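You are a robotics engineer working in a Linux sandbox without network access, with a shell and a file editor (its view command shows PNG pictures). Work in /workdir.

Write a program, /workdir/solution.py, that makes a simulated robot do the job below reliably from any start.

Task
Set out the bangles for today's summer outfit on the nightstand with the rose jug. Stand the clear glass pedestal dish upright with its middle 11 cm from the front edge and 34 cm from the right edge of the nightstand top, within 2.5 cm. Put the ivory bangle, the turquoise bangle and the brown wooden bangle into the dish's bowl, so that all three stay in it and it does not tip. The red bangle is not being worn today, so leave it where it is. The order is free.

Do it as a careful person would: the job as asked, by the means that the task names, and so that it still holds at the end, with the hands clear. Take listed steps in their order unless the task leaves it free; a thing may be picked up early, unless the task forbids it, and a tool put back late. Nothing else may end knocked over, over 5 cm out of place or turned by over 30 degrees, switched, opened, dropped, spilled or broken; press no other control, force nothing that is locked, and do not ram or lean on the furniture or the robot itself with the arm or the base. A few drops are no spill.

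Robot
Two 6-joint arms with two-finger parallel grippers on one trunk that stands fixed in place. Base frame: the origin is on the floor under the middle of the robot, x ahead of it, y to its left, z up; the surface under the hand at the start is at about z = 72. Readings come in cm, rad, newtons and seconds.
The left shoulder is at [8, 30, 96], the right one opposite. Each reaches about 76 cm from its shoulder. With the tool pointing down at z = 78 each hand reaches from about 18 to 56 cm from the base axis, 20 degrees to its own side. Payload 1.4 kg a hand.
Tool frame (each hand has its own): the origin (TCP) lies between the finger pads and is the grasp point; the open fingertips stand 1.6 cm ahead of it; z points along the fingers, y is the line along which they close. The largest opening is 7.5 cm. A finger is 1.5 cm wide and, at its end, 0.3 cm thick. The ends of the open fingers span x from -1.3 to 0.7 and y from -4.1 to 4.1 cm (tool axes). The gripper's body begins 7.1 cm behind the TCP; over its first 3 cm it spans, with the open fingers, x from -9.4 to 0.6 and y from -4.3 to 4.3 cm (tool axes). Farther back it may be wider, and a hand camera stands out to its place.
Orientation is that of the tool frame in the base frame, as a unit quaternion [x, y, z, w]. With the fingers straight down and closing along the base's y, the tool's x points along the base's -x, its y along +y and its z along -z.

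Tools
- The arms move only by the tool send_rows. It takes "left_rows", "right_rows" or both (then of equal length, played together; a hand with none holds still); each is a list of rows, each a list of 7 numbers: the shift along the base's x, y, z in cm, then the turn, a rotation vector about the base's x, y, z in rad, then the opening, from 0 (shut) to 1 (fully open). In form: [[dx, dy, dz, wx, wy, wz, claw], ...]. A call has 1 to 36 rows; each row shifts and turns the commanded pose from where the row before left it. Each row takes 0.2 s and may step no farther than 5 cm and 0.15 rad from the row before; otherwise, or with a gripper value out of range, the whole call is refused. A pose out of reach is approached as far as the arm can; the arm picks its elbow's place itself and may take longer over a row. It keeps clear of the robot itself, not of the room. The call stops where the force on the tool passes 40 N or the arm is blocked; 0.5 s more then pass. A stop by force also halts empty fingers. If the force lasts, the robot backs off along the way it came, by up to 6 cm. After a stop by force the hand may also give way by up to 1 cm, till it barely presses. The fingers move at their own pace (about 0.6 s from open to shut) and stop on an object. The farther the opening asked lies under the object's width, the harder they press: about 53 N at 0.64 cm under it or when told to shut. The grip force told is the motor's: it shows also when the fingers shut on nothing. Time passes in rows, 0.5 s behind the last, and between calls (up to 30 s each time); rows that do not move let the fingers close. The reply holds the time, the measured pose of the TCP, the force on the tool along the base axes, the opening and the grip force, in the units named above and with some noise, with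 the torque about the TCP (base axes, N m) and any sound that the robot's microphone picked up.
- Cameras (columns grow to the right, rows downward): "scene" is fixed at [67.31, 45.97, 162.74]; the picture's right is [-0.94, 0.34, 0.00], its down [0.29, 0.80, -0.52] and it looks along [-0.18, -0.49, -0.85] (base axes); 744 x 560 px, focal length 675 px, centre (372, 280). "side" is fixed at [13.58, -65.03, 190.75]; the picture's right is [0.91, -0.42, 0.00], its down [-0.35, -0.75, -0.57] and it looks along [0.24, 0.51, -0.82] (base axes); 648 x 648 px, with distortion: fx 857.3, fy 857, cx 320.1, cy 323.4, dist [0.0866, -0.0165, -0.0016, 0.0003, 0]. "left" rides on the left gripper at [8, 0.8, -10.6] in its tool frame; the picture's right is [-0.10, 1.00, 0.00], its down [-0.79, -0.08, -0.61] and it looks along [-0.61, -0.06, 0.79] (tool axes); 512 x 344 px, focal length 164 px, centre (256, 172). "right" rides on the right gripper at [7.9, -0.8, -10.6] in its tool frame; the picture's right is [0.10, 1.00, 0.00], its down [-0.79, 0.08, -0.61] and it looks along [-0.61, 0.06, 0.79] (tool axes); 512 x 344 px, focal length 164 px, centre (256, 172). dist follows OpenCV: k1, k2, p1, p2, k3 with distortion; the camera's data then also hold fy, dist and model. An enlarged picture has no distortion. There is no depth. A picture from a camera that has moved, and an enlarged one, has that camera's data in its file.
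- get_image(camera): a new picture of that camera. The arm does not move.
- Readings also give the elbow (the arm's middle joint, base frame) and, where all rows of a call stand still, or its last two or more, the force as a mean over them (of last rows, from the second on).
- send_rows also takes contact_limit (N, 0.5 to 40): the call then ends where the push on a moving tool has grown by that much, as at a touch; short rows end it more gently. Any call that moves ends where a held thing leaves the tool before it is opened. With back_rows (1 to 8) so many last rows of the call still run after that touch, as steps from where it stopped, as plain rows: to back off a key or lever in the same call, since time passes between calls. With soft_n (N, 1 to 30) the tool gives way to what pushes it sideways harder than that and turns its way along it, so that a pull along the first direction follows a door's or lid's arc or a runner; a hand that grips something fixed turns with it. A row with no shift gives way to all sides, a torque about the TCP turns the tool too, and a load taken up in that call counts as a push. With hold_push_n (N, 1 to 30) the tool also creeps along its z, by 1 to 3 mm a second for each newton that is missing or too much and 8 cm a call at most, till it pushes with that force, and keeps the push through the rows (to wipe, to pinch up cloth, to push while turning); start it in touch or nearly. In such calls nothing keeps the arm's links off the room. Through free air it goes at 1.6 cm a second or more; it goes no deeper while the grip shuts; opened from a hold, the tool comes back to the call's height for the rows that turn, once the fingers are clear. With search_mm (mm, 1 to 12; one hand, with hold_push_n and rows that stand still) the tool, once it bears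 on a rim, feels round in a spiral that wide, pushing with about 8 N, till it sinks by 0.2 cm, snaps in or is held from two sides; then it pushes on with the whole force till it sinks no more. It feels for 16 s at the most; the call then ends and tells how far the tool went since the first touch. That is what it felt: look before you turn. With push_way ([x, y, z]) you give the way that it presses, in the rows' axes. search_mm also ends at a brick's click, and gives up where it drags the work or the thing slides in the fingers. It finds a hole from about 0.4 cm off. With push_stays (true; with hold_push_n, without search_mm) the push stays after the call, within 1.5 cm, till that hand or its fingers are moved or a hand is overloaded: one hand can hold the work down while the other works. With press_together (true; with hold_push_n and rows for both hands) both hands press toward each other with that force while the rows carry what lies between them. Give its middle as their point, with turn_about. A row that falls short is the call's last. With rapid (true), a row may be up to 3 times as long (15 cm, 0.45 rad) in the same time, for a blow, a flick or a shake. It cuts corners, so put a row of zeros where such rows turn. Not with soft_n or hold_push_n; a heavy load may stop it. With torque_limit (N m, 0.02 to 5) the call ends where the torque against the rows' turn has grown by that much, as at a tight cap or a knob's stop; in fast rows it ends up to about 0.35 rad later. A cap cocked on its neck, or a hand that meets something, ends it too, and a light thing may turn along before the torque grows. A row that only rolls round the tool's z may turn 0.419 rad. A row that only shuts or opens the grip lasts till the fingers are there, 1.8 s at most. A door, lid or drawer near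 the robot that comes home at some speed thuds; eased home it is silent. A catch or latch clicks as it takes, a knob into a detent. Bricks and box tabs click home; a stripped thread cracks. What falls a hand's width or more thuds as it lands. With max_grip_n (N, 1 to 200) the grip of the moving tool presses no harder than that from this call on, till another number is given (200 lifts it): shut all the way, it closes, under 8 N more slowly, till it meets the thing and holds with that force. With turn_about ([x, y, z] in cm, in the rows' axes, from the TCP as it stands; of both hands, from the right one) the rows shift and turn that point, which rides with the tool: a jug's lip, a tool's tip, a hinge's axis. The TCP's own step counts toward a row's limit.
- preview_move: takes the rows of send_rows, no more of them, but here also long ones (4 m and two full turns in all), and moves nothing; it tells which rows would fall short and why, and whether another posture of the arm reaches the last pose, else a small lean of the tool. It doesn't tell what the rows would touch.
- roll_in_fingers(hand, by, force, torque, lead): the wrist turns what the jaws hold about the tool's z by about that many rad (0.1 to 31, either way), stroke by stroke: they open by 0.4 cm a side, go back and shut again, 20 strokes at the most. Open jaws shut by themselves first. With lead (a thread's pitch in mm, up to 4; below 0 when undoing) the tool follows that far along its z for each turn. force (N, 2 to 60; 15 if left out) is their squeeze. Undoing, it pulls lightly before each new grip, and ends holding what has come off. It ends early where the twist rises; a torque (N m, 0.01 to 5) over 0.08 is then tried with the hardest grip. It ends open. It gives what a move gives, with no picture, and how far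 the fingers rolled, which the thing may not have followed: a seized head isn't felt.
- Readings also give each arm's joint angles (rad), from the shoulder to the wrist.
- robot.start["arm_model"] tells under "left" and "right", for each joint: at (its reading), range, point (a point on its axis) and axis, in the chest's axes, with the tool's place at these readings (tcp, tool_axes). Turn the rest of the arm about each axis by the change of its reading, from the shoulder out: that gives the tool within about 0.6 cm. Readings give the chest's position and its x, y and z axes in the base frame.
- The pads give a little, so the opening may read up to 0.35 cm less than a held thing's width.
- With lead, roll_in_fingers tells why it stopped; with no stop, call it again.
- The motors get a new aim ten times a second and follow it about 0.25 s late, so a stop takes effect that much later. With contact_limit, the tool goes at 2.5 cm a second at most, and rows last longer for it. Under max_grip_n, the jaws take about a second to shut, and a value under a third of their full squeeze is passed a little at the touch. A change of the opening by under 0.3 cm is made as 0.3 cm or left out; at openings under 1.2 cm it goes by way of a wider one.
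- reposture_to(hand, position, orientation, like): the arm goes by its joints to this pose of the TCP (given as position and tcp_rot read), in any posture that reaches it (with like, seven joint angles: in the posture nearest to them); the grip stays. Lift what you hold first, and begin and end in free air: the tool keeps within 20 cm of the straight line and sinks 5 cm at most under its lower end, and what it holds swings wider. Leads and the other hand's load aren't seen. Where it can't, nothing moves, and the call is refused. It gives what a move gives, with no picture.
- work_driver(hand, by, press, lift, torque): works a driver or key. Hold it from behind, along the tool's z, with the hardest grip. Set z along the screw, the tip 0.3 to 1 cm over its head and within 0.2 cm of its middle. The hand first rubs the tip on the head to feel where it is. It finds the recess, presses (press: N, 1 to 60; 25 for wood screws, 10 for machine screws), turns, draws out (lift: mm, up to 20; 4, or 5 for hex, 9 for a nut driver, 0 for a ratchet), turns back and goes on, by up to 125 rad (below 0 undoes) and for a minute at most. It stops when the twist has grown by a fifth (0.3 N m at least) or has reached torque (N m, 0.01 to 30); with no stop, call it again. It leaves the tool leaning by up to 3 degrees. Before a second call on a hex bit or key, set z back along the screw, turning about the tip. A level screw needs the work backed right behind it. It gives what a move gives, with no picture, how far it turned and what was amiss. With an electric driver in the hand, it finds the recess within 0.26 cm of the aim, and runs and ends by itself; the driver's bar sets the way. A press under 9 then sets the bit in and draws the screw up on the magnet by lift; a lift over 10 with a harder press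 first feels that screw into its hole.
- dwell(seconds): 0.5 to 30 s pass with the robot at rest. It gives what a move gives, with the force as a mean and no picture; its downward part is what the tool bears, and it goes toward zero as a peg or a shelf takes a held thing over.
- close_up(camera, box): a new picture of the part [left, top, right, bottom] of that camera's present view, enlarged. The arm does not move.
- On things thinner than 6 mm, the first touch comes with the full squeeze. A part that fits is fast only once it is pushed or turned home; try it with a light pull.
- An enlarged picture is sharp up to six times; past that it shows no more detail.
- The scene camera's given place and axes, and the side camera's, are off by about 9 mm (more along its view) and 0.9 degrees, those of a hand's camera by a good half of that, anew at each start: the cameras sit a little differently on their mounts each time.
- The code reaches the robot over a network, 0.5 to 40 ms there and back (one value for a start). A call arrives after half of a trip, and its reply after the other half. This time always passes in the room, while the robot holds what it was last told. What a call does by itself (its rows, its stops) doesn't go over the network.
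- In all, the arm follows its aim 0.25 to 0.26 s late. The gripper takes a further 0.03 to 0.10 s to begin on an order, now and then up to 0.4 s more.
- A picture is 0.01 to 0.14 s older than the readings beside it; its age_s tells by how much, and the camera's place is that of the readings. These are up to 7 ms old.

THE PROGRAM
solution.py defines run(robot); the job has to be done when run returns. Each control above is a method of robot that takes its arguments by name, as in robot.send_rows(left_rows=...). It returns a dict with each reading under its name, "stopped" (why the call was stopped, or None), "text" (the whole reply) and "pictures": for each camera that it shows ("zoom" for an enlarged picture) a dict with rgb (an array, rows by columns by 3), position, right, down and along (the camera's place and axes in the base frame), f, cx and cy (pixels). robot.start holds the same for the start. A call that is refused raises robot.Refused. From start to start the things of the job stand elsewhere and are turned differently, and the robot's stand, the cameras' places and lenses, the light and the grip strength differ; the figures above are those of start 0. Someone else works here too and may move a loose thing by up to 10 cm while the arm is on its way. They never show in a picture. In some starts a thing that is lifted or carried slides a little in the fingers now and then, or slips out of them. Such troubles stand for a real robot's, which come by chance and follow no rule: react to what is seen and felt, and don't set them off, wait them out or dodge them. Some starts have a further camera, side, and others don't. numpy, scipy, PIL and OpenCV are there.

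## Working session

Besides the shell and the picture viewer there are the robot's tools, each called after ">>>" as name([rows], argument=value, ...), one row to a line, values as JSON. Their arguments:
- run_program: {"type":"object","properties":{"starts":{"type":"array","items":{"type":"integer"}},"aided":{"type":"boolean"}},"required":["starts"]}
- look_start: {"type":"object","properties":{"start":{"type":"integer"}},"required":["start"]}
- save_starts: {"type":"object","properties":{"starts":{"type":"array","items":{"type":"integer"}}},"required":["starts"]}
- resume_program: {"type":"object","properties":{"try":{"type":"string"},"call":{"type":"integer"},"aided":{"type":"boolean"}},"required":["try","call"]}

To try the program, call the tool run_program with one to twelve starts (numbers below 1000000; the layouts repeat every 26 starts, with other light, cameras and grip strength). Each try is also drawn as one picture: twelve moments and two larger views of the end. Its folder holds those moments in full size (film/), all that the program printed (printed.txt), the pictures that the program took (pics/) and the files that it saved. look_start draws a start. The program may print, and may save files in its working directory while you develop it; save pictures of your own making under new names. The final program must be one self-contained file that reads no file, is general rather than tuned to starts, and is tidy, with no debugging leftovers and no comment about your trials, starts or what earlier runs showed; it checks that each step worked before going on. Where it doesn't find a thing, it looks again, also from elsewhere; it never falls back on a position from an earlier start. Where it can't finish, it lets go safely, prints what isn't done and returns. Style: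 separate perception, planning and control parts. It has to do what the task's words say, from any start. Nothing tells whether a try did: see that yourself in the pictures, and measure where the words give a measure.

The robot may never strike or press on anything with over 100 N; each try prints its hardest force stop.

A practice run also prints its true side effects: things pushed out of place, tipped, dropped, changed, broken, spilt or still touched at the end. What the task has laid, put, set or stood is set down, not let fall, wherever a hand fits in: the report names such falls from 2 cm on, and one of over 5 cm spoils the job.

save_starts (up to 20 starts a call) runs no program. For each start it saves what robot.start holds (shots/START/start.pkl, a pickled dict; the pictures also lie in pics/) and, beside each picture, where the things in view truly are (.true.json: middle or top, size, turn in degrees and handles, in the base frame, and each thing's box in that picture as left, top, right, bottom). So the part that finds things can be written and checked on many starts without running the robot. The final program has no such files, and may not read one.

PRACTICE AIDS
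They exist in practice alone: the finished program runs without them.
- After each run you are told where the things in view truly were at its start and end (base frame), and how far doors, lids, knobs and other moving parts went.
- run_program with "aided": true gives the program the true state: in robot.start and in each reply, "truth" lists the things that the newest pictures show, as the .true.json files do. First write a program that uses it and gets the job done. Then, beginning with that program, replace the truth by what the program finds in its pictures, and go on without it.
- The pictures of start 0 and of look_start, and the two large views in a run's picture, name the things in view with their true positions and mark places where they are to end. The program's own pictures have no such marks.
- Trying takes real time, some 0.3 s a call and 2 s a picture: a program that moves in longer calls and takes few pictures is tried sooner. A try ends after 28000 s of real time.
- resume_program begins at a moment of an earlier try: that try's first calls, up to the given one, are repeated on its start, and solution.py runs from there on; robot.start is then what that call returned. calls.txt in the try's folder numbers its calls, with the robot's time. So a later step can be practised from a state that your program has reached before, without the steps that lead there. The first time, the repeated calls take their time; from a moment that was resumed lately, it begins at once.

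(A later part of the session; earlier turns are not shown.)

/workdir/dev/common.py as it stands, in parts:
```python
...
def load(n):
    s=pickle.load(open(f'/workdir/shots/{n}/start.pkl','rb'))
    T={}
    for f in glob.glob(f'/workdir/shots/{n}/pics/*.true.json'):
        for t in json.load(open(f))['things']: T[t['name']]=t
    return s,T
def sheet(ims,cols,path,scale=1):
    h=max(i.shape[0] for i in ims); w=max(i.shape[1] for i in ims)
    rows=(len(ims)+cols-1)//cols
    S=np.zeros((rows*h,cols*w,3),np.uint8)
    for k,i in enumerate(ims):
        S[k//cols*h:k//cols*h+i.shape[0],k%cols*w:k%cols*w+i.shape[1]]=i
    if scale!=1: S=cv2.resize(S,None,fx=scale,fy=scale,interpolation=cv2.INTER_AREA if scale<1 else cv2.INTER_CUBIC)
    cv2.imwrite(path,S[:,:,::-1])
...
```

>>> run_program(starts=[29,30,31,32,33,34,35,36,37,38,39,14], aided=true)

```text
start 29: the program ran to its end; ended at 12 s after 22 calls; force stops 0; side effects: none; picture: runs/009_start29/film.png
truly, at the start (base frame, cm): glass pedestal dish middle [68.0, -6.5, 78.4], turned -90.0 degrees; right nightstand top top [45.0, -0.5, 72.0], turned -90.0 degrees; ivory bangle middle [42.7, -15.8, 72.5], turned -48.0 degrees; glass compote top [68.0, -6.5, 80.9], turned -90.0 degrees; turquoise bangle middle [39.3, 9.5, 72.5], turned 91.0 degrees; wooden bangle middle [42.5, 19.4, 72.5], turned -96.0 degrees; red bangle middle [42.0, -28.0, 72.6], turned -90.0 degrees; dried petal ball middle [64.5, -25.5, 84.8], turned -90.0 degrees; right bedside lamp middle [62.8, 20.9, 89.4], turned -90.0 degrees; lace doily middle [60.5, -25.5, 72.0], its own corners [[55.0, -15.2, 72.1], [50.2, -31.0, 72.1], [70.8, -31.0, 72.1], [70.9, -20.0, 72.1]], 100% lying open; rose jug middle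 [65.1, -27.1, 79.0], turned -70.0 degrees; white octagonal photo frame middle [61.6, 3.4, 81.5], turned -93.0 degrees; right lamp switch middle [69.2, 16.4, 77.1], turned to 12.0 degrees (shut -12.0, open 12.0); right felt-lined drawer middle [53.3, -0.5, 64.1], slid to 0.0 (shut 0.0, open 27.0)
truly, at the end (base frame, cm): glass pedestal dish middle [68.0, -6.5, 78.4], turned -90.0 degrees; right nightstand top top [45.0, -0.5, 72.0], turned -90.0 degrees; ivory bangle middle [42.7, -15.8, 72.5], turned -48.0 degrees; glass compote top [68.0, -6.5, 80.9], turned -90.0 degrees; turquoise bangle middle [39.3, 9.5, 72.5], turned 91.0 degrees; wooden bangle middle [42.5, 19.4, 72.5], turned -96.0 degrees; red bangle middle [42.0, -28.0, 72.6], turned -90.0 degrees; right bedside lamp middle [62.8, 20.9, 89.4], turned -90.0 degrees; dried petal ball middle [64.5, -25.5, 84.8], turned -90.0 degrees; rose jug middle [65.1, -27.1, 79.0], turned -70.0 degrees; white octagonal photo frame middle [61.6, 3.4, 81.5], turned -93.0 degrees; lace doily middle [60.5, -25.5, 72.0], its own corners [[55.0, -15.2, 72.1], [50.2, -31.0, 72.1], [70.8, -31.0, 72.1], [70.9, -20.0, 72.1]], 100% lying open; right lamp switch middle [69.2, 16.4, 77.1], turned to 12.0 degrees (shut -12.0, open 12.0)
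truly, parts that move: right lamp switch turns from -12 (shut) to 12 (open) degrees: 12 at the start, 12 to 12 on the way, 12 at the end; right felt-lined drawer slides from 0 (shut) to 270 (open) mm: 0 at the start, 0 to 0 on the way, 0 at the end

start 30: the program ran to its end; ended at 12 s after 22 calls; force stops 0; side effects: none; picture: runs/009_start30/film.png
truly, at the start (base frame, cm): glass pedestal dish middle [63.0, -11.5, 78.4], turned -90.0 degrees; right nightstand top top [40.0, -5.5, 72.0], turned -90.0 degrees; ivory bangle middle [37.3, -20.0, 72.5], turned -14.0 degrees; glass compote top [63.0, -11.5, 80.9], turned -90.0 degrees; turquoise bangle middle [35.3, 8.4, 72.5], turned 145.0 degrees; wooden bangle middle [42.0, 25.1, 72.5], turned 49.0 degrees; red bangle middle [37.0, -33.0, 72.6], turned -90.0 degrees; dried petal ball middle [59.5, -30.5, 84.8], turned -90.0 degrees; rose jug middle [60.1, -32.1, 79.0], turned -70.0 degrees; lace doily middle [55.5, -30.5, 72.0], its own corners [[50.0, -20.2, 72.1], [45.2, -36.0, 72.1], [65.8, -36.0, 72.1], [65.9, -25.0, 72.1]], 100% lying open; right bedside lamp middle [57.8, 15.9, 89.4], turned -90.0 degrees; white octagonal photo frame middle [56.6, -1.6, 81.5], turned -93.0 degrees; right felt-lined drawer middle [48.3, -5.5, 64.1], slid to 0.0 (shut 0.0, open 27.0); right pull-out tray middle [52.8, -5.5, 58.3], slid to 0.0 (shut 0.0, open 26.0)
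truly, at the end (base frame, cm): glass pedestal dish middle [63.0, -11.5, 78.4], turned -90.0 degrees; right nightstand top top [40.0, -5.5, 72.0], turned -90.0 degrees; ivory bangle middle [37.3, -20.0, 72.5], turned -14.0 degrees; glass compote top [63.0, -11.5, 80.9], turned -90.0 degrees; turquoise bangle middle [35.3, 8.4, 72.5], turned 145.0 degrees; wooden bangle middle [42.0, 25.1, 72.5], turned 49.0 degrees; red bangle middle [37.0, -33.0, 72.6], turned -90.0 degrees; dried petal ball middle [59.5, -30.5, 84.8], turned -90.0 degrees; right bedside lamp middle [57.8, 15.9, 89.4], turned -90.0 degrees; rose jug middle [60.1, -32.1, 79.0], turned -70.0 degrees; lace doily middle [55.5, -30.5, 72.0], its own corners [[50.0, -20.2, 72.1], [45.2, -36.0, 72.1], [65.8, -36.0, 72.1], [65.9, -25.0, 72.1]], 100% lying open; white octagonal photo frame middle [56.6, -1.6, 81.5], turned -93.0 degrees; right felt-lined drawer middle [48.3, -5.5, 64.1], slid to 0.0 (shut 0.0, open 27.0)
truly, parts that move: right felt-lined drawer slides from 0 (shut) to 270 (open) mm: 0 at the start, 0 to 0 on the way, 0 at the end; right pull-out tray slides from 0 (shut) to 260 (open) mm: 0 at the start, 0 to 0 on the way, 0 at the end; right lamp switch turns from -12 (shut) to 12 (open) degrees: 12 at the start, 12 to 12 on the way, 12 at the end

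start 31: the program ran to its end; ended at 11 s after 22 calls; force stops 0; side effects: none; picture: runs/009_start31/film.png
truly, at the start (base frame, cm): glass pedestal dish middle [68.0, -11.5, 78.4], turned -90.0 degrees; right nightstand top top [45.0, -5.5, 72.0], turned -90.0 degrees; ivory bangle middle [41.6, -20.0, 72.5], turned 176.0 degrees; glass compote top [68.0, -11.5, 80.9], turned -90.0 degrees; turquoise bangle middle [46.4, 5.3, 72.5], turned -3.0 degrees; wooden bangle middle [45.2, 18.8, 72.5], turned -163.0 degrees; red bangle middle [42.0, -33.0, 72.6], turned -90.0 degrees; dried petal ball middle [64.5, -30.5, 84.8], turned -90.0 degrees; lace doily middle [60.5, -30.5, 72.0], its own corners [[55.0, -20.2, 72.1], [50.2, -36.0, 72.1], [70.8, -36.0, 72.1], [70.9, -25.0, 72.1]], 100% lying open; rose jug middle [65.1, -32.1, 79.0], turned -70.0 degrees; right bedside lamp middle [62.8, 15.9, 89.4], turned -90.0 degrees; white octagonal photo frame middle [61.6, -1.6, 81.5], turned -93.0 degrees; right lamp switch middle [69.2, 11.4, 77.1], turned to 12.0 degrees (shut -12.0, open 12.0); right felt-lined drawer middle [53.3, -5.5, 64.1], slid to 0.0 (shut 0.0, open 27.0); right pull-out tray middle [57.8, -5.5, 58.3], slid to 0.0 (shut 0.0, open 26.0)
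truly, at the end (base frame, cm): glass pedestal dish middle [68.0, -11.5, 78.4], turned -90.0 degrees; right nightstand top top [45.0, -5.5, 72.0], turned -90.0 degrees; ivory bangle middle [41.6, -20.0, 72.5], turned 176.0 degrees; glass compote top [68.0, -11.5, 80.9], turned -90.0 degrees; turquoise bangle middle [46.4, 5.3, 72.5], turned -3.0 degrees; wooden bangle middle [45.2, 18.8, 72.5], turned -163.0 degrees; red bangle middle [42.0, -33.0, 72.6], turned -90.0 degrees; dried petal ball middle [64.5, -30.5, 84.8], turned -90.0 degrees; right bedside lamp middle [62.8, 15.9, 89.4], turned -90.0 degrees; rose jug middle [65.1, -32.1, 79.0], turned -70.0 degrees; lace doily middle [60.5, -30.5, 72.0], its own corners [[55.0, -20.2, 72.1], [50.2, -36.0, 72.1], [70.8, -36.0, 72.1], [70.9, -25.0, 72.1]], 100% lying open; white octagonal photo frame middle [61.6, -1.6, 81.5], turned -93.0 degrees; right lamp switch middle [69.2, 11.4, 77.1], turned to 12.0 degrees (shut -12.0, open 12.0); right felt-lined drawer middle [53.3, -5.5, 64.1], slid to 0.0 (shut 0.0, open 27.0)
truly, parts that move: right lamp switch turns from -12 (shut) to 12 (open) degrees: 12 at the start, 12 to 12 on the way, 12 at the end; right felt-lined drawer slides from 0 (shut) to 270 (open) mm: 0 at the start, 0 to 0 on the way, 0 at the end; right pull-out tray slides from 0 (shut) to 260 (open) mm: 0 at the start, 0 to 0 on the way, 0 at the end

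start 32: the program ran to its end; ended at 12 s after 22 calls; force stops 0; side effects: none; picture: runs/009_start32/film.png
truly, at the start (base frame, cm): glass pedestal dish middle [68.0, -11.5, 78.4], turned -90.0 degrees; right nightstand top top [45.0, -5.5, 72.0], turned -90.0 degrees; ivory bangle middle [43.0, -22.0, 72.5], turned -90.0 degrees; glass compote top [68.0, -11.5, 80.9], turned -90.0 degrees; turquoise bangle middle [42.5, 6.1, 72.5], turned -6.0 degrees; wooden bangle middle [43.2, 16.8, 72.5], turned -174.0 degrees; red bangle middle [42.0, -33.0, 72.6], turned -90.0 degrees; dried petal ball middle [64.5, -30.5, 84.8], turned -90.0 degrees; lace doily middle [60.5, -30.5, 72.0], its own corners [[55.0, -20.2, 72.1], [50.2, -36.0, 72.1], [70.8, -36.0, 72.1], [70.9, -25.0, 72.1]], 100% lying open; rose jug middle [65.1, -32.1, 79.0], turned -70.0 degrees; right bedside lamp middle [62.8, 15.9, 89.4], turned -90.0 degrees; white octagonal photo frame middle [61.6, -1.6, 81.5], turned -93.0 degrees; right lamp switch middle [69.2, 11.4, 77.1], turned to 12.0 degrees (shut -12.0, open 12.0)
truly, at the end (base frame, cm): glass pedestal dish middle [68.0, -11.5, 78.4], turned -90.0 degrees; right nightstand top top [45.0, -5.5, 72.0], turned -90.0 degrees; ivory bangle middle [43.0, -22.0, 72.5], turned -90.0 degrees; glass compote top [68.0, -11.5, 80.9], turned -90.0 degrees; turquoise bangle middle [42.5, 6.1, 72.5], turned -6.0 degrees; wooden bangle middle [43.2, 16.8, 72.5], turned -174.0 degrees; red bangle middle [42.0, -33.0, 72.6], turned -90.0 degrees; dried petal ball middle [64.5, -30.5, 84.8], turned -90.0 degrees; right bedside lamp middle [62.8, 15.9, 89.4], turned -90.0 degrees; rose jug middle [65.1, -32.1, 79.0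], turned -70.0 degrees; lace doily middle [60.5, -30.5, 72.0], its own corners [[55.0, -20.2, 72.1], [50.2, -36.0, 72.1], [70.8, -36.0, 72.1], [70.9, -25.0, 72.1]], 100% lying open; white octagonal photo frame middle [61.6, -1.6, 81.5], turned -93.0 degrees; right lamp switch middle [69.2, 11.4, 77.1], turned to 12.0 degrees (shut -12.0, open 12.0)
truly, parts that move: right lamp switch turns from -12 (shut) to 12 (open) degrees: 12 at the start, 12 to 12 on the way, 12 at the end; right felt-lined drawer slides from 0 (shut) to 270 (open) mm: 0 at the start, 0 to 0 on the way, 0 at the end

start 33: the program ran to its end; ended at 12 s after 22 calls; force stops 0; side effects: none; picture: runs/009_start33/film.png
truly, at the start (base frame, cm): glass pedestal dish middle [68.0, -11.5, 78.4], turned -90.0 degrees; right nightstand top top [45.0, -5.5, 72.0], turned -90.0 degrees; ivory bangle middle [40.5, -20.7, 72.5], turned 131.0 degrees; glass compote top [68.0, -11.5, 80.9], turned -90.0 degrees; turquoise bangle middle [40.8, 4.1, 72.5], turned -176.0 degrees; wooden bangle middle [43.1, 20.0, 72.5], turned 57.0 degrees; red bangle middle [42.0, -33.0, 72.6], turned -90.0 degrees; dried petal ball middle [64.5, -30.5, 84.8], turned -90.0 degrees; lace doily middle [60.5, -30.5, 72.0], its own corners [[55.0, -20.2, 72.1], [50.2, -36.0, 72.1], [70.8, -36.0, 72.1], [70.9, -25.0, 72.1]], 100% lying open; rose jug middle [65.1, -32.1, 79.0], turned -70.0 degrees; right bedside lamp middle [62.8, 15.9, 89.4], turned -90.0 degrees; white octagonal photo frame middle [61.6, -1.6, 81.5], turned -93.0 degrees; right lamp switch middle [69.2, 11.4, 77.1], turned to 12.0 degrees (shut -12.0, open 12.0); right felt-lined drawer middle [53.3, -5.5, 64.1],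 slid to 0.0 (shut 0.0, open 27.0); right pull-out tray middle [57.8, -5.5, 58.3], slid to 0.0 (shut 0.0, open 26.0)
truly, at the end (base frame, cm): glass pedestal dish middle [68.0, -11.5, 78.4], turned -90.0 degrees; right nightstand top top [45.0, -5.5, 72.0], turned -90.0 degrees; ivory bangle middle [40.5, -20.7, 72.5], turned 131.0 degrees; glass compote top [68.0, -11.5, 80.9], turned -90.0 degrees; turquoise bangle middle [40.8, 4.1, 72.5], turned -176.0 degrees; wooden bangle middle [43.1, 20.0, 72.5], turned 57.0 degrees; red bangle middle [42.0, -33.0, 72.6], turned -90.0 degrees; dried petal ball middle [64.5, -30.5, 84.8], turned -90.0 degrees; right bedside lamp middle [62.8, 15.9, 89.4], turned -90.0 degrees; rose jug middle [65.1, -32.1, 79.0], turned -70.0 degrees; lace doily middle [60.5, -30.5, 72.0], its own corners [[55.0, -20.2, 72.1], [50.2, -36.0, 72.1], [70.8, -36.0, 72.1], [70.9, -25.0, 72.1]], 100% lying open; white octagonal photo frame middle [61.6, -1.6, 81.5], turned -93.0 degrees; right lamp switch middle [69.2, 11.4, 77.1], turned to 12.0 degrees (shut -12.0, open 12.0); right felt-lined drawer middle [53.3, -5.5, 64.1], slid to 0.0 (shut 0.0, open 27.0)
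truly, parts that move: right lamp switch turns from -12 (shut) to 12 (open) degrees: 12 at the start, 12 to 12 on the way, 12 at the end; right felt-lined drawer slides from 0 (shut) to 270 (open) mm: 0 at the start, 0 to 0 on the way, 0 at the end; right pull-out tray slides from 0 (shut) to 260 (open) mm: 0 at the start, 0 to 0 on the way, 0 at the end

start 34: the program ran to its end; ended at 11 s after 22 calls; force stops 0; side effects: none; picture: runs/009_start34/film.png
truly, at the start (base frame, cm): glass pedestal dish middle [63.0, -6.5, 78.4], turned -90.0 degrees; right nightstand top top [40.0, -0.5, 72.0], turned -90.0 degrees; ivory bangle middle [38.0, -17.0, 72.5], turned -90.0 degrees; glass compote top [63.0, -6.5, 80.9], turned -90.0 degrees; turquoise bangle middle [42.6, 8.1, 72.5], turned 89.0 degrees; wooden bangle middle [33.9, 28.0, 72.5], turned 96.0 degrees; red bangle middle [37.0, -28.0, 72.6], turned -90.0 degrees; dried petal ball middle [59.5, -25.5, 84.8], turned -90.0 degrees; rose jug middle [60.1, -27.1, 79.0], turned -70.0 degrees; lace doily middle [55.5, -25.5, 72.0], its own corners [[50.0, -15.2, 72.1], [45.2, -31.0, 72.1], [65.8, -31.0, 72.1], [65.9, -20.0, 72.1]], 100% lying open; right bedside lamp middle [57.8, 20.9, 89.4], turned -90.0 degrees; white octagonal photo frame middle [56.6, 3.4, 81.5], turned -93.0 degrees; right felt-lined drawer middle [48.3, -0.5, 64.1], slid to 0.0 (shut 0.0, open 27.0); right pull-out tray middle [52.8, -0.5, 58.3], slid to 0.0 (shut 0.0, open 26.0)
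truly, at the end (base frame, cm): glass pedestal dish middle [63.0, -6.5, 78.4], turned -90.0 degrees; right nightstand top top [40.0, -0.5, 72.0], turned -90.0 degrees; ivory bangle middle [38.0, -17.0, 72.5], turned -90.0 degrees; glass compote top [63.0, -6.5, 80.9], turned -90.0 degrees; turquoise bangle middle [42.6, 8.1, 72.5], turned 89.0 degrees; wooden bangle middle [33.9, 28.0, 72.5], turned 96.0 degrees; red bangle middle [37.0, -28.0, 72.6], turned -90.0 degrees; dried petal ball middle [59.5, -25.5, 84.8], turned -90.0 degrees; right bedside lamp middle [57.8, 20.9, 89.4], turned -90.0 degrees; rose jug middle [60.1, -27.1, 79.0], turned -70.0 degrees; white octagonal photo frame middle [56.6, 3.4, 81.5], turned -93.0 degrees; lace doily middle [55.5, -25.5, 72.0], its own corners [[50.0, -15.2, 72.1], [45.2, -31.0, 72.1], [65.8, -31.0, 72.1], [65.9, -20.0, 72.1]], 100% lying open; right lamp switch middle [64.2, 16.4, 77.1], turned to 12.0 degrees (shut -12.0, open 12.0); right felt-lined drawer middle [48.3, -0.5, 64.1], slid to 0.0 (shut 0.0, open 27.0)
truly, parts that move: right felt-lined drawer slides from 0 (shut) to 270 (open) mm: 0 at the start, 0 to 0 on the way, 0 at the end; right pull-out tray slides from 0 (shut) to 260 (open) mm: 0 at the start, 0 to 0 on the way, 0 at the end; right lamp switch turns from -12 (shut) to 12 (open) degrees: 12 at the start, 12 to 12 on the way, 12 at the end

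start 35: the program ran to its end; ended at 11 s after 22 calls; force stops 0; side effects: none; picture: runs/009_start35/film.png
truly, at the start (base frame, cm): glass pedestal dish middle [68.0, -6.5, 78.4], turned -90.0 degrees; right nightstand top top [45.0, -0.5, 72.0], turned -90.0 degrees; ivory bangle middle [43.0, -17.0, 72.5], turned -90.0 degrees; glass compote top [68.0, -6.5, 80.9], turned -90.0 degrees; turquoise bangle middle [47.9, 7.5, 72.5], turned -92.0 degrees; wooden bangle middle [42.6, 30.9, 72.5], turned -106.0 degrees; red bangle middle [42.0, -28.0, 72.6], turned -90.0 degrees; dried petal ball middle [64.5, -25.5, 84.8], turned -90.0 degrees; right bedside lamp middle [62.8, 20.9, 89.4], turned -90.0 degrees; lace doily middle [60.5, -25.5, 72.0], its own corners [[55.0, -15.2, 72.1], [50.2, -31.0, 72.1], [70.8, -31.0, 72.1], [70.9, -20.0, 72.1]], 100% lying open; rose jug middle [65.1, -27.1, 79.0], turned -70.0 degrees; white octagonal photo frame middle [61.6, 3.4, 81.5], turned -93.0 degrees; right felt-lined drawer middle [53.3, -0.5, 64.1], slid to 0.0 (shut 0.0, open 27.0)
truly, at the end (base frame, cm): glass pedestal dish middle [68.0, -6.5, 78.4], turned -90.0 degrees; right nightstand top top [45.0, -0.5, 72.0], turned -90.0 degrees; ivory bangle middle [43.0, -17.0, 72.5], turned -90.0 degrees; glass compote top [68.0, -6.5, 80.9], turned -90.0 degrees; turquoise bangle middle [47.9, 7.5, 72.5], turned -92.0 degrees; wooden bangle middle [42.6, 30.9, 72.5], turned -106.0 degrees; red bangle middle [42.0, -28.0, 72.6], turned -90.0 degrees; dried petal ball middle [64.5, -25.5, 84.8], turned -90.0 degrees; right bedside lamp middle [62.8, 20.9, 89.4], turned -90.0 degrees; rose jug middle [65.1, -27.1, 79.0], turned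 -70.0 degrees; white octagonal photo frame middle [61.6, 3.4, 81.5], turned -93.0 degrees; lace doily middle [60.5, -25.5, 72.0], its own corners [[55.0, -15.2, 72.1], [50.2, -31.0, 72.1], [70.8, -31.0, 72.1], [70.9, -20.0, 72.1]], 100% lying open
truly, parts that move: right felt-lined drawer slides from 0 (shut) to 270 (open) mm: 0 at the start, 0 to 0 on the way, 0 at the end

start 36: the program ran to its end; ended at 11 s after 22 calls; force stops 0; side effects: none; picture: runs/009_start36/film.png
truly, at the start (base frame, cm): glass pedestal dish middle [68.0, -1.5, 78.4], turned -90.0 degrees; right nightstand top top [45.0, 4.5, 72.0], turned -90.0 degrees; ivory bangle middle [40.7, -11.4, 72.5], turned -179.0 degrees; glass compote top [68.0, -1.5, 80.9], turned -90.0 degrees; turquoise bangle middle [39.8, 13.1, 72.5], turned -17.0 degrees; wooden bangle middle [45.2, 31.3, 72.5], turned -132.0 degrees; red bangle middle [42.0, -23.0, 72.6], turned -90.0 degrees; dried petal ball middle [64.5, -20.5, 84.8], turned -90.0 degrees; lace doily middle [60.5, -20.5, 72.0], its own corners [[55.0, -10.2, 72.1], [50.2, -26.0, 72.1], [70.8, -26.0, 72.1], [70.9, -15.0, 72.1]], 100% lying open; rose jug middle [65.1, -22.1, 79.0], turned -70.0 degrees; right bedside lamp middle [62.8, 25.9, 89.4], turned -90.0 degrees; white octagonal photo frame middle [61.6, 8.4, 81.5], turned -93.0 degrees; right lamp switch middle [69.2, 21.4, 77.1], turned to 12.0 degrees (shut -12.0, open 12.0); right felt-lined drawer middle [53.3, 4.5, 64.1], slid to 0.0 (shut 0.0, open 27.0)
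truly, at the end (base frame, cm): glass pedestal dish middle [68.0, -1.5, 78.4], turned -90.0 degrees; right nightstand top top [45.0, 4.5, 72.0], turned -90.0 degrees; ivory bangle middle [40.7, -11.4, 72.5], turned -179.0 degrees; glass compote top [68.0, -1.5, 80.9], turned -90.0 degrees; turquoise bangle middle [39.8, 13.1, 72.5], turned -17.0 degrees; wooden bangle middle [45.2, 31.3, 72.5], turned -132.0 degrees; red bangle middle [42.0, -23.0, 72.6], turned -90.0 degrees; right bedside lamp middle [62.8, 25.9, 89.4], turned -90.0 degrees; dried petal ball middle [64.5, -20.5, 84.8], turned -90.0 degrees; white octagonal photo frame middle [61.6, 8.4, 81.5], turned -93.0 degrees; rose jug middle [65.1, -22.1, 79.0], turned -70.0 degrees; lace doily middle [60.5, -20.5, 72.0], its own corners [[55.0, -10.2, 72.1], [50.2, -26.0, 72.1], [70.8, -26.0, 72.1], [70.9, -15.0, 72.1]], 100% lying open; right lamp switch middle [69.2, 21.4, 77.1], turned to 12.0 degrees (shut -12.0, open 12.0)
truly, parts that move: right lamp switch turns from -12 (shut) to 12 (open) degrees: 12 at the start, 12 to 12 on the way, 12 at the end; right felt-lined drawer slides from 0 (shut) to 270 (open) mm: 0 at the start, 0 to 0 on the way, 0 at the end

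start 37: the program ran to its end; ended at 11 s after 22 calls; force stops 0; side effects: none; picture: runs/009_start37/film.png
truly, at the start (base frame, cm): glass pedestal dish middle [68.0, -6.5, 78.4], turned -90.0 degrees; right nightstand top top [45.0, -0.5, 72.0], turned -90.0 degrees; ivory bangle middle [39.2, -17.6, 72.5], turned 93.0 degrees; glass compote top [68.0, -6.5, 80.9], turned -90.0 degrees; turquoise bangle middle [41.9, 8.0, 72.5], turned -179.0 degrees; wooden bangle middle [40.0, 20.1, 72.5], turned -177.0 degrees; red bangle middle [42.0, -28.0, 72.6], turned -90.0 degrees; dried petal ball middle [64.5, -25.5, 84.8], turned -90.0 degrees; right bedside lamp middle [62.8, 20.9, 89.4], turned -90.0 degrees; lace doily middle [60.5, -25.5, 72.0], its own corners [[55.0, -15.2, 72.1], [50.2, -31.0, 72.1], [70.8, -31.0, 72.1], [70.9, -20.0, 72.1]], 100% lying open; rose jug middle [65.1, -27.1, 79.0], turned -70.0 degrees; white octagonal photo frame middle [61.6, 3.4, 81.5], turned -93.0 degrees; right lamp switch middle [69.2, 16.4, 77.1], turned to 12.0 degrees (shut -12.0, open 12.0); right felt-lined drawer middle [53.3, -0.5, 64.1], slid to 0.0 (shut 0.0, open 27.0)
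truly, at the end (base frame, cm): glass pedestal dish middle [68.0, -6.5, 78.4], turned -90.0 degrees; right nightstand top top [45.0, -0.5, 72.0], turned -90.0 degrees; ivory bangle middle [39.2, -17.6, 72.5], turned 93.0 degrees; glass compote top [68.0, -6.5, 80.9], turned -90.0 degrees; turquoise bangle middle [41.9, 8.0, 72.5], turned -179.0 degrees; wooden bangle middle [40.0, 20.1, 72.5], turned -177.0 degrees; red bangle middle [42.0, -28.0, 72.6], turned -90.0 degrees; dried petal ball middle [64.5, -25.5, 84.8], turned -90.0 degrees; right bedside lamp middle [62.8, 20.9, 89.4], turned -90.0 degrees; rose jug middle [65.1, -27.1, 79.0], turned -70.0 degrees; white octagonal photo frame middle [61.6, 3.4, 81.5], turned -93.0 degrees; lace doily middle [60.5, -25.5, 72.0], its own corners [[55.0, -15.2, 72.1], [50.2, -31.0, 72.1], [70.8, -31.0, 72.1], [70.9, -20.0, 72.1]], 100% lying open; right lamp switch middle [69.2, 16.4, 77.1], turned to 12.0 degrees (shut -12.0, open 12.0)
truly, parts that move: right lamp switch turns from -12 (shut) to 12 (open) degrees: 12 at the start, 12 to 12 on the way, 12 at the end; right felt-lined drawer slides from 0 (shut) to 270 (open) mm: 0 at the start, 0 to 0 on the way, 0 at the end

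start 38: the program ran to its end; ended at 11 s after 22 calls; force stops 0; side effects: none; picture: runs/009_start38/film.png
truly, at the start (base frame, cm): glass pedestal dish middle [68.0, -1.5, 78.4], turned -90.0 degrees; right nightstand top top [45.0, 4.5, 72.0], turned -90.0 degrees; ivory bangle middle [39.0, -10.4, 72.5], turned 166.0 degrees; glass compote top [68.0, -1.5, 80.9], turned -90.0 degrees; turquoise bangle middle [46.0, 14.0, 72.5], turned 149.0 degrees; wooden bangle middle [46.2, 26.7, 72.5], turned -42.0 degrees; red bangle middle [42.0, -23.0, 72.6], turned -90.0 degrees; dried petal ball middle [64.5, -20.5, 84.8], turned -90.0 degrees; lace doily middle [60.5, -20.5, 72.0], its own corners [[55.0, -10.2, 72.1], [50.2, -26.0, 72.1], [70.8, -26.0, 72.1], [70.9, -15.0, 72.1]], 100% lying open; rose jug middle [65.1, -22.1, 79.0], turned -70.0 degrees; right bedside lamp middle [62.8, 25.9, 89.4], turned -90.0 degrees; white octagonal photo frame middle [61.6, 8.4, 81.5], turned -93.0 degrees; right lamp switch middle [69.2, 21.4, 77.1], turned to 12.0 degrees (shut -12.0, open 12.0); right felt-lined drawer middle [53.3, 4.5, 64.1], slid to 0.0 (shut 0.0, open 27.0)
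truly, at the end (base frame, cm): glass pedestal dish middle [68.0, -1.5, 78.4], turned -90.0 degrees; right nightstand top top [45.0, 4.5, 72.0], turned -90.0 degrees; ivory bangle middle [39.0, -10.4, 72.5], turned 166.0 degrees; glass compote top [68.0, -1.5, 80.9], turned -90.0 degrees; turquoise bangle middle [46.0, 14.0, 72.5], turned 149.0 degrees; wooden bangle middle [46.2, 26.7, 72.5], turned -42.0 degrees; red bangle middle [42.0, -23.0, 72.6], turned -90.0 degrees; dried petal ball middle [64.5, -20.5, 84.8], turned -90.0 degrees; right bedside lamp middle [62.8, 25.9, 89.4], turned -90.0 degrees; white octagonal photo frame middle [61.6, 8.4, 81.5], turned -93.0 degrees; rose jug middle [65.1, -22.1, 79.0], turned -70.0 degrees; lace doily middle [60.5, -20.5, 72.0], its own corners [[55.0, -10.2, 72.1], [50.2, -26.0, 72.1], [70.8, -26.0, 72.1], [70.9, -15.0, 72.1]], 100% lying open; right lamp switch middle [69.2, 21.4, 77.1], turned to 12.0 degrees (shut -12.0, open 12.0)
truly, parts that move: right lamp switch turns from -12 (shut) to 12 (open) degrees: 12 at the start, 12 to 12 on the way, 12 at the end; right felt-lined drawer slides from 0 (shut) to 270 (open) mm: 0 at the start, 0 to 0 on the way, 0 at the end

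start 39: the program ran to its end; ended at 11 s after 22 calls; force stops 0; side effects: none; picture: runs/009_start39/film.png
truly, at the start (base frame, cm): glass pedestal dish middle [68.0, -1.5, 78.4], turned -90.0 degrees; right nightstand top top [45.0, 4.5, 72.0], turned -90.0 degrees; ivory bangle middle [40.8, -9.8, 72.5], turned -88.0 degrees; glass compote top [68.0, -1.5, 80.9], turned -90.0 degrees; turquoise bangle middle [41.8, 14.1, 72.5], turned -102.0 degrees; wooden bangle middle [39.9, 25.8, 72.5], turned -149.0 degrees; red bangle middle [42.0, -23.0, 72.6], turned -90.0 degrees; dried petal ball middle [64.5, -20.5, 84.8], turned -90.0 degrees; lace doily middle [60.5, -20.5, 72.0], its own corners [[55.0, -10.2, 72.1], [50.2, -26.0, 72.1], [70.8, -26.0, 72.1], [70.9, -15.0, 72.1]], 100% lying open; rose jug middle [65.1, -22.1, 79.0], turned -70.0 degrees; right bedside lamp middle [62.8, 25.9, 89.4], turned -90.0 degrees; white octagonal photo frame middle [61.6, 8.4, 81.5], turned -93.0 degrees; right lamp switch middle [69.2, 21.4, 77.1], turned to 12.0 degrees (shut -12.0, open 12.0); right felt-lined drawer middle [53.3, 4.5, 64.1], slid to 0.0 (shut 0.0, open 27.0)
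truly, at the end (base frame, cm): glass pedestal dish middle [68.0, -1.5, 78.4], turned -90.0 degrees; right nightstand top top [45.0, 4.5, 72.0], turned -90.0 degrees; ivory bangle middle [40.8, -9.8, 72.5], turned -88.0 degrees; glass compote top [68.0, -1.5, 80.9], turned -90.0 degrees; turquoise bangle middle [41.8, 14.1, 72.5], turned -102.0 degrees; wooden bangle middle [39.9, 25.8, 72.5], turned -149.0 degrees; red bangle middle [42.0, -23.0, 72.6], turned -90.0 degrees; right bedside lamp middle [62.8, 25.9, 89.4], turned -90.0 degrees; dried petal ball middle [64.5, -20.5, 84.8], turned -90.0 degrees; white octagonal photo frame middle [61.6, 8.4, 81.5], turned -93.0 degrees; rose jug middle [65.1, -22.1, 79.0], turned -70.0 degrees; lace doily middle [60.5, -20.5, 72.0], its own corners [[55.0, -10.2, 72.1], [50.2, -26.0, 72.1], [70.8, -26.0, 72.1], [70.9, -15.0, 72.1]], 100% lying open; right lamp switch middle [69.2, 21.4, 77.1], turned to 12.0 degrees (shut -12.0, open 12.0); right felt-lined drawer middle [53.3, 4.5, 64.1], slid to 0.0 (shut 0.0, open 27.0)
truly, parts that move: right lamp switch turns from -12 (shut) to 12 (open) degrees: 12 at the start, 12 to 12 on the way, 12 at the end; right felt-lined drawer slides from 0 (shut) to 270 (open) mm: 0 at the start, 0 to 0 on the way, 0 at the end

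start 14: the program ran to its end; ended at 12 s after 22 calls; force stops 0; side effects: none; picture: runs/009_start14/film.png
truly, at the start (base frame, cm): glass pedestal dish middle [63.0, -6.5, 78.4], turned -90.0 degrees; right nightstand top top [40.0, -0.5, 72.0], turned -90.0 degrees; ivory bangle middle [35.9, -16.4, 72.5], turned -34.0 degrees; glass compote top [63.0, -6.5, 80.9], turned -90.0 degrees; turquoise bangle middle [35.2, 12.0, 72.5], turned 115.0 degrees; wooden bangle middle [38.7, 26.0, 72.5], turned 50.0 degrees; red bangle middle [37.0, -28.0, 72.6], turned -90.0 degrees; dried petal ball middle [59.5, -25.5, 84.8], turned -90.0 degrees; rose jug middle [60.1, -27.1, 79.0], turned -70.0 degrees; lace doily middle [55.5, -25.5, 72.0], its own corners [[50.0, -15.2, 72.1], [45.2, -31.0, 72.1], [65.8, -31.0, 72.1], [65.9, -20.0, 72.1]], 100% lying open; right bedside lamp middle [57.8, 20.9, 89.4], turned -90.0 degrees; white octagonal photo frame middle [56.6, 3.4, 81.5], turned -93.0 degrees; right lamp switch middle [64.2, 16.4, 77.1], turned to 12.0 degrees (shut -12.0, open 12.0); right felt-lined drawer middle [48.3, -0.5, 64.1], slid to 0.0 (shut 0.0, open 27.0); right pull-out tray middle [52.8, -0.5, 58.3], slid to 0.0 (shut 0.0, open 26.0)
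truly, at the end (base frame, cm): glass pedestal dish middle [63.0, -6.5, 78.4], turned -90.0 degrees; right nightstand top top [40.0, -0.5, 72.0], turned -90.0 degrees; ivory bangle middle [35.9, -16.4, 72.5], turned -34.0 degrees; glass compote top [63.0, -6.5, 80.9], turned -90.0 degrees; turquoise bangle middle [35.2, 12.0, 72.5], turned 115.0 degrees; wooden bangle middle [38.7, 26.0, 72.5], turned 50.0 degrees; red bangle middle [37.0, -28.0, 72.6], turned -90.0 degrees; dried petal ball middle [59.5, -25.5, 84.8], turned -90.0 degrees; right bedside lamp middle [57.8, 20.9, 89.4], turned -90.0 degrees; rose jug middle [60.1, -27.1, 79.0], turned -70.0 degrees; white octagonal photo frame middle [56.6, 3.4, 81.5], turned -93.0 degrees; lace doily middle [55.5, -25.5, 72.0], its own corners [[50.0, -15.2, 72.1], [45.2, -31.0, 72.1], [65.8, -31.0, 72.1], [65.9, -20.0, 72.1]], 100% lying open; right felt-lined drawer middle [48.3, -0.5, 64.1], slid to 0.0 (shut 0.0, open 27.0)
truly, parts that move: right lamp switch turns from -12 (shut) to 12 (open) degrees: 12 at the start, 12 to 12 on the way, 12 at the end; right felt-lined drawer slides from 0 (shut) to 270 (open) mm: 0 at the start, 0 to 0 on the way, 0 at the end; right pull-out tray slides from 0 (shut) to 260 (open) mm: 0 at the start, 0 to 0 on the way, 0 at the end
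```

```bash
cd /workdir/dev; cat >> common.py <<'EOF'
def datasets():
    out={}
    for f in sorted(glob.glob('/workdir/runs/00[89]_start*/data.pkl')):
        n=int(f.split('start')[1].split('/')[0]); out[n]=f
    return out
def loadd(n):
    D=pickle.load(open(datasets()[n],'rb')); return D,load(n%26)[1]
EOF
cat > t7.py <<'EOF'
from common import *
ims=[]
for n in (29,30,31,32,33,34):
    D,T=loadd(n)
    for s in ('scene','right'): ims.append(cv2.resize(D['dishzoom'][s]['rgb'],None,fx=.6 if s=='scene' else .87,fy=.6 if s=='scene' else .87))
sheet(ims,4,'/workdir/view/a.png',1)
print(T['white octagonal photo frame'],T['rose jug'],T['right bedside lamp'])
EOF
python t7.py
```

```text
{'name': 'white octagonal photo frame', 'centre': [56.6, 3.4, 81.5], 'size': [14.5, 9.8, 18.9], 'yaw': -93.0, 'tilt': 0, 'foot_top_z': [72.0, 90.9], 'box': [82, 206, 173, 308]} {'name': 'rose jug', 'centre': [60.1, -27.1, 79.0], 'size': [14.6, 10.9, 13.9], 'yaw': -70.0, 'tilt': 0, 'foot_top_z': [72.0, 86.0], 'box': [0, 217, 83, 289]} {'name': 'right bedside lamp', 'centre': [57.8, 20.9, 89.4], 'size': [17.5, 17.5, 34.8], 'yaw': -90.0, 'tilt': 0, 'foot_top_z': [72.0, 106.8], 'box': [144, 206, 258, 344]}
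```

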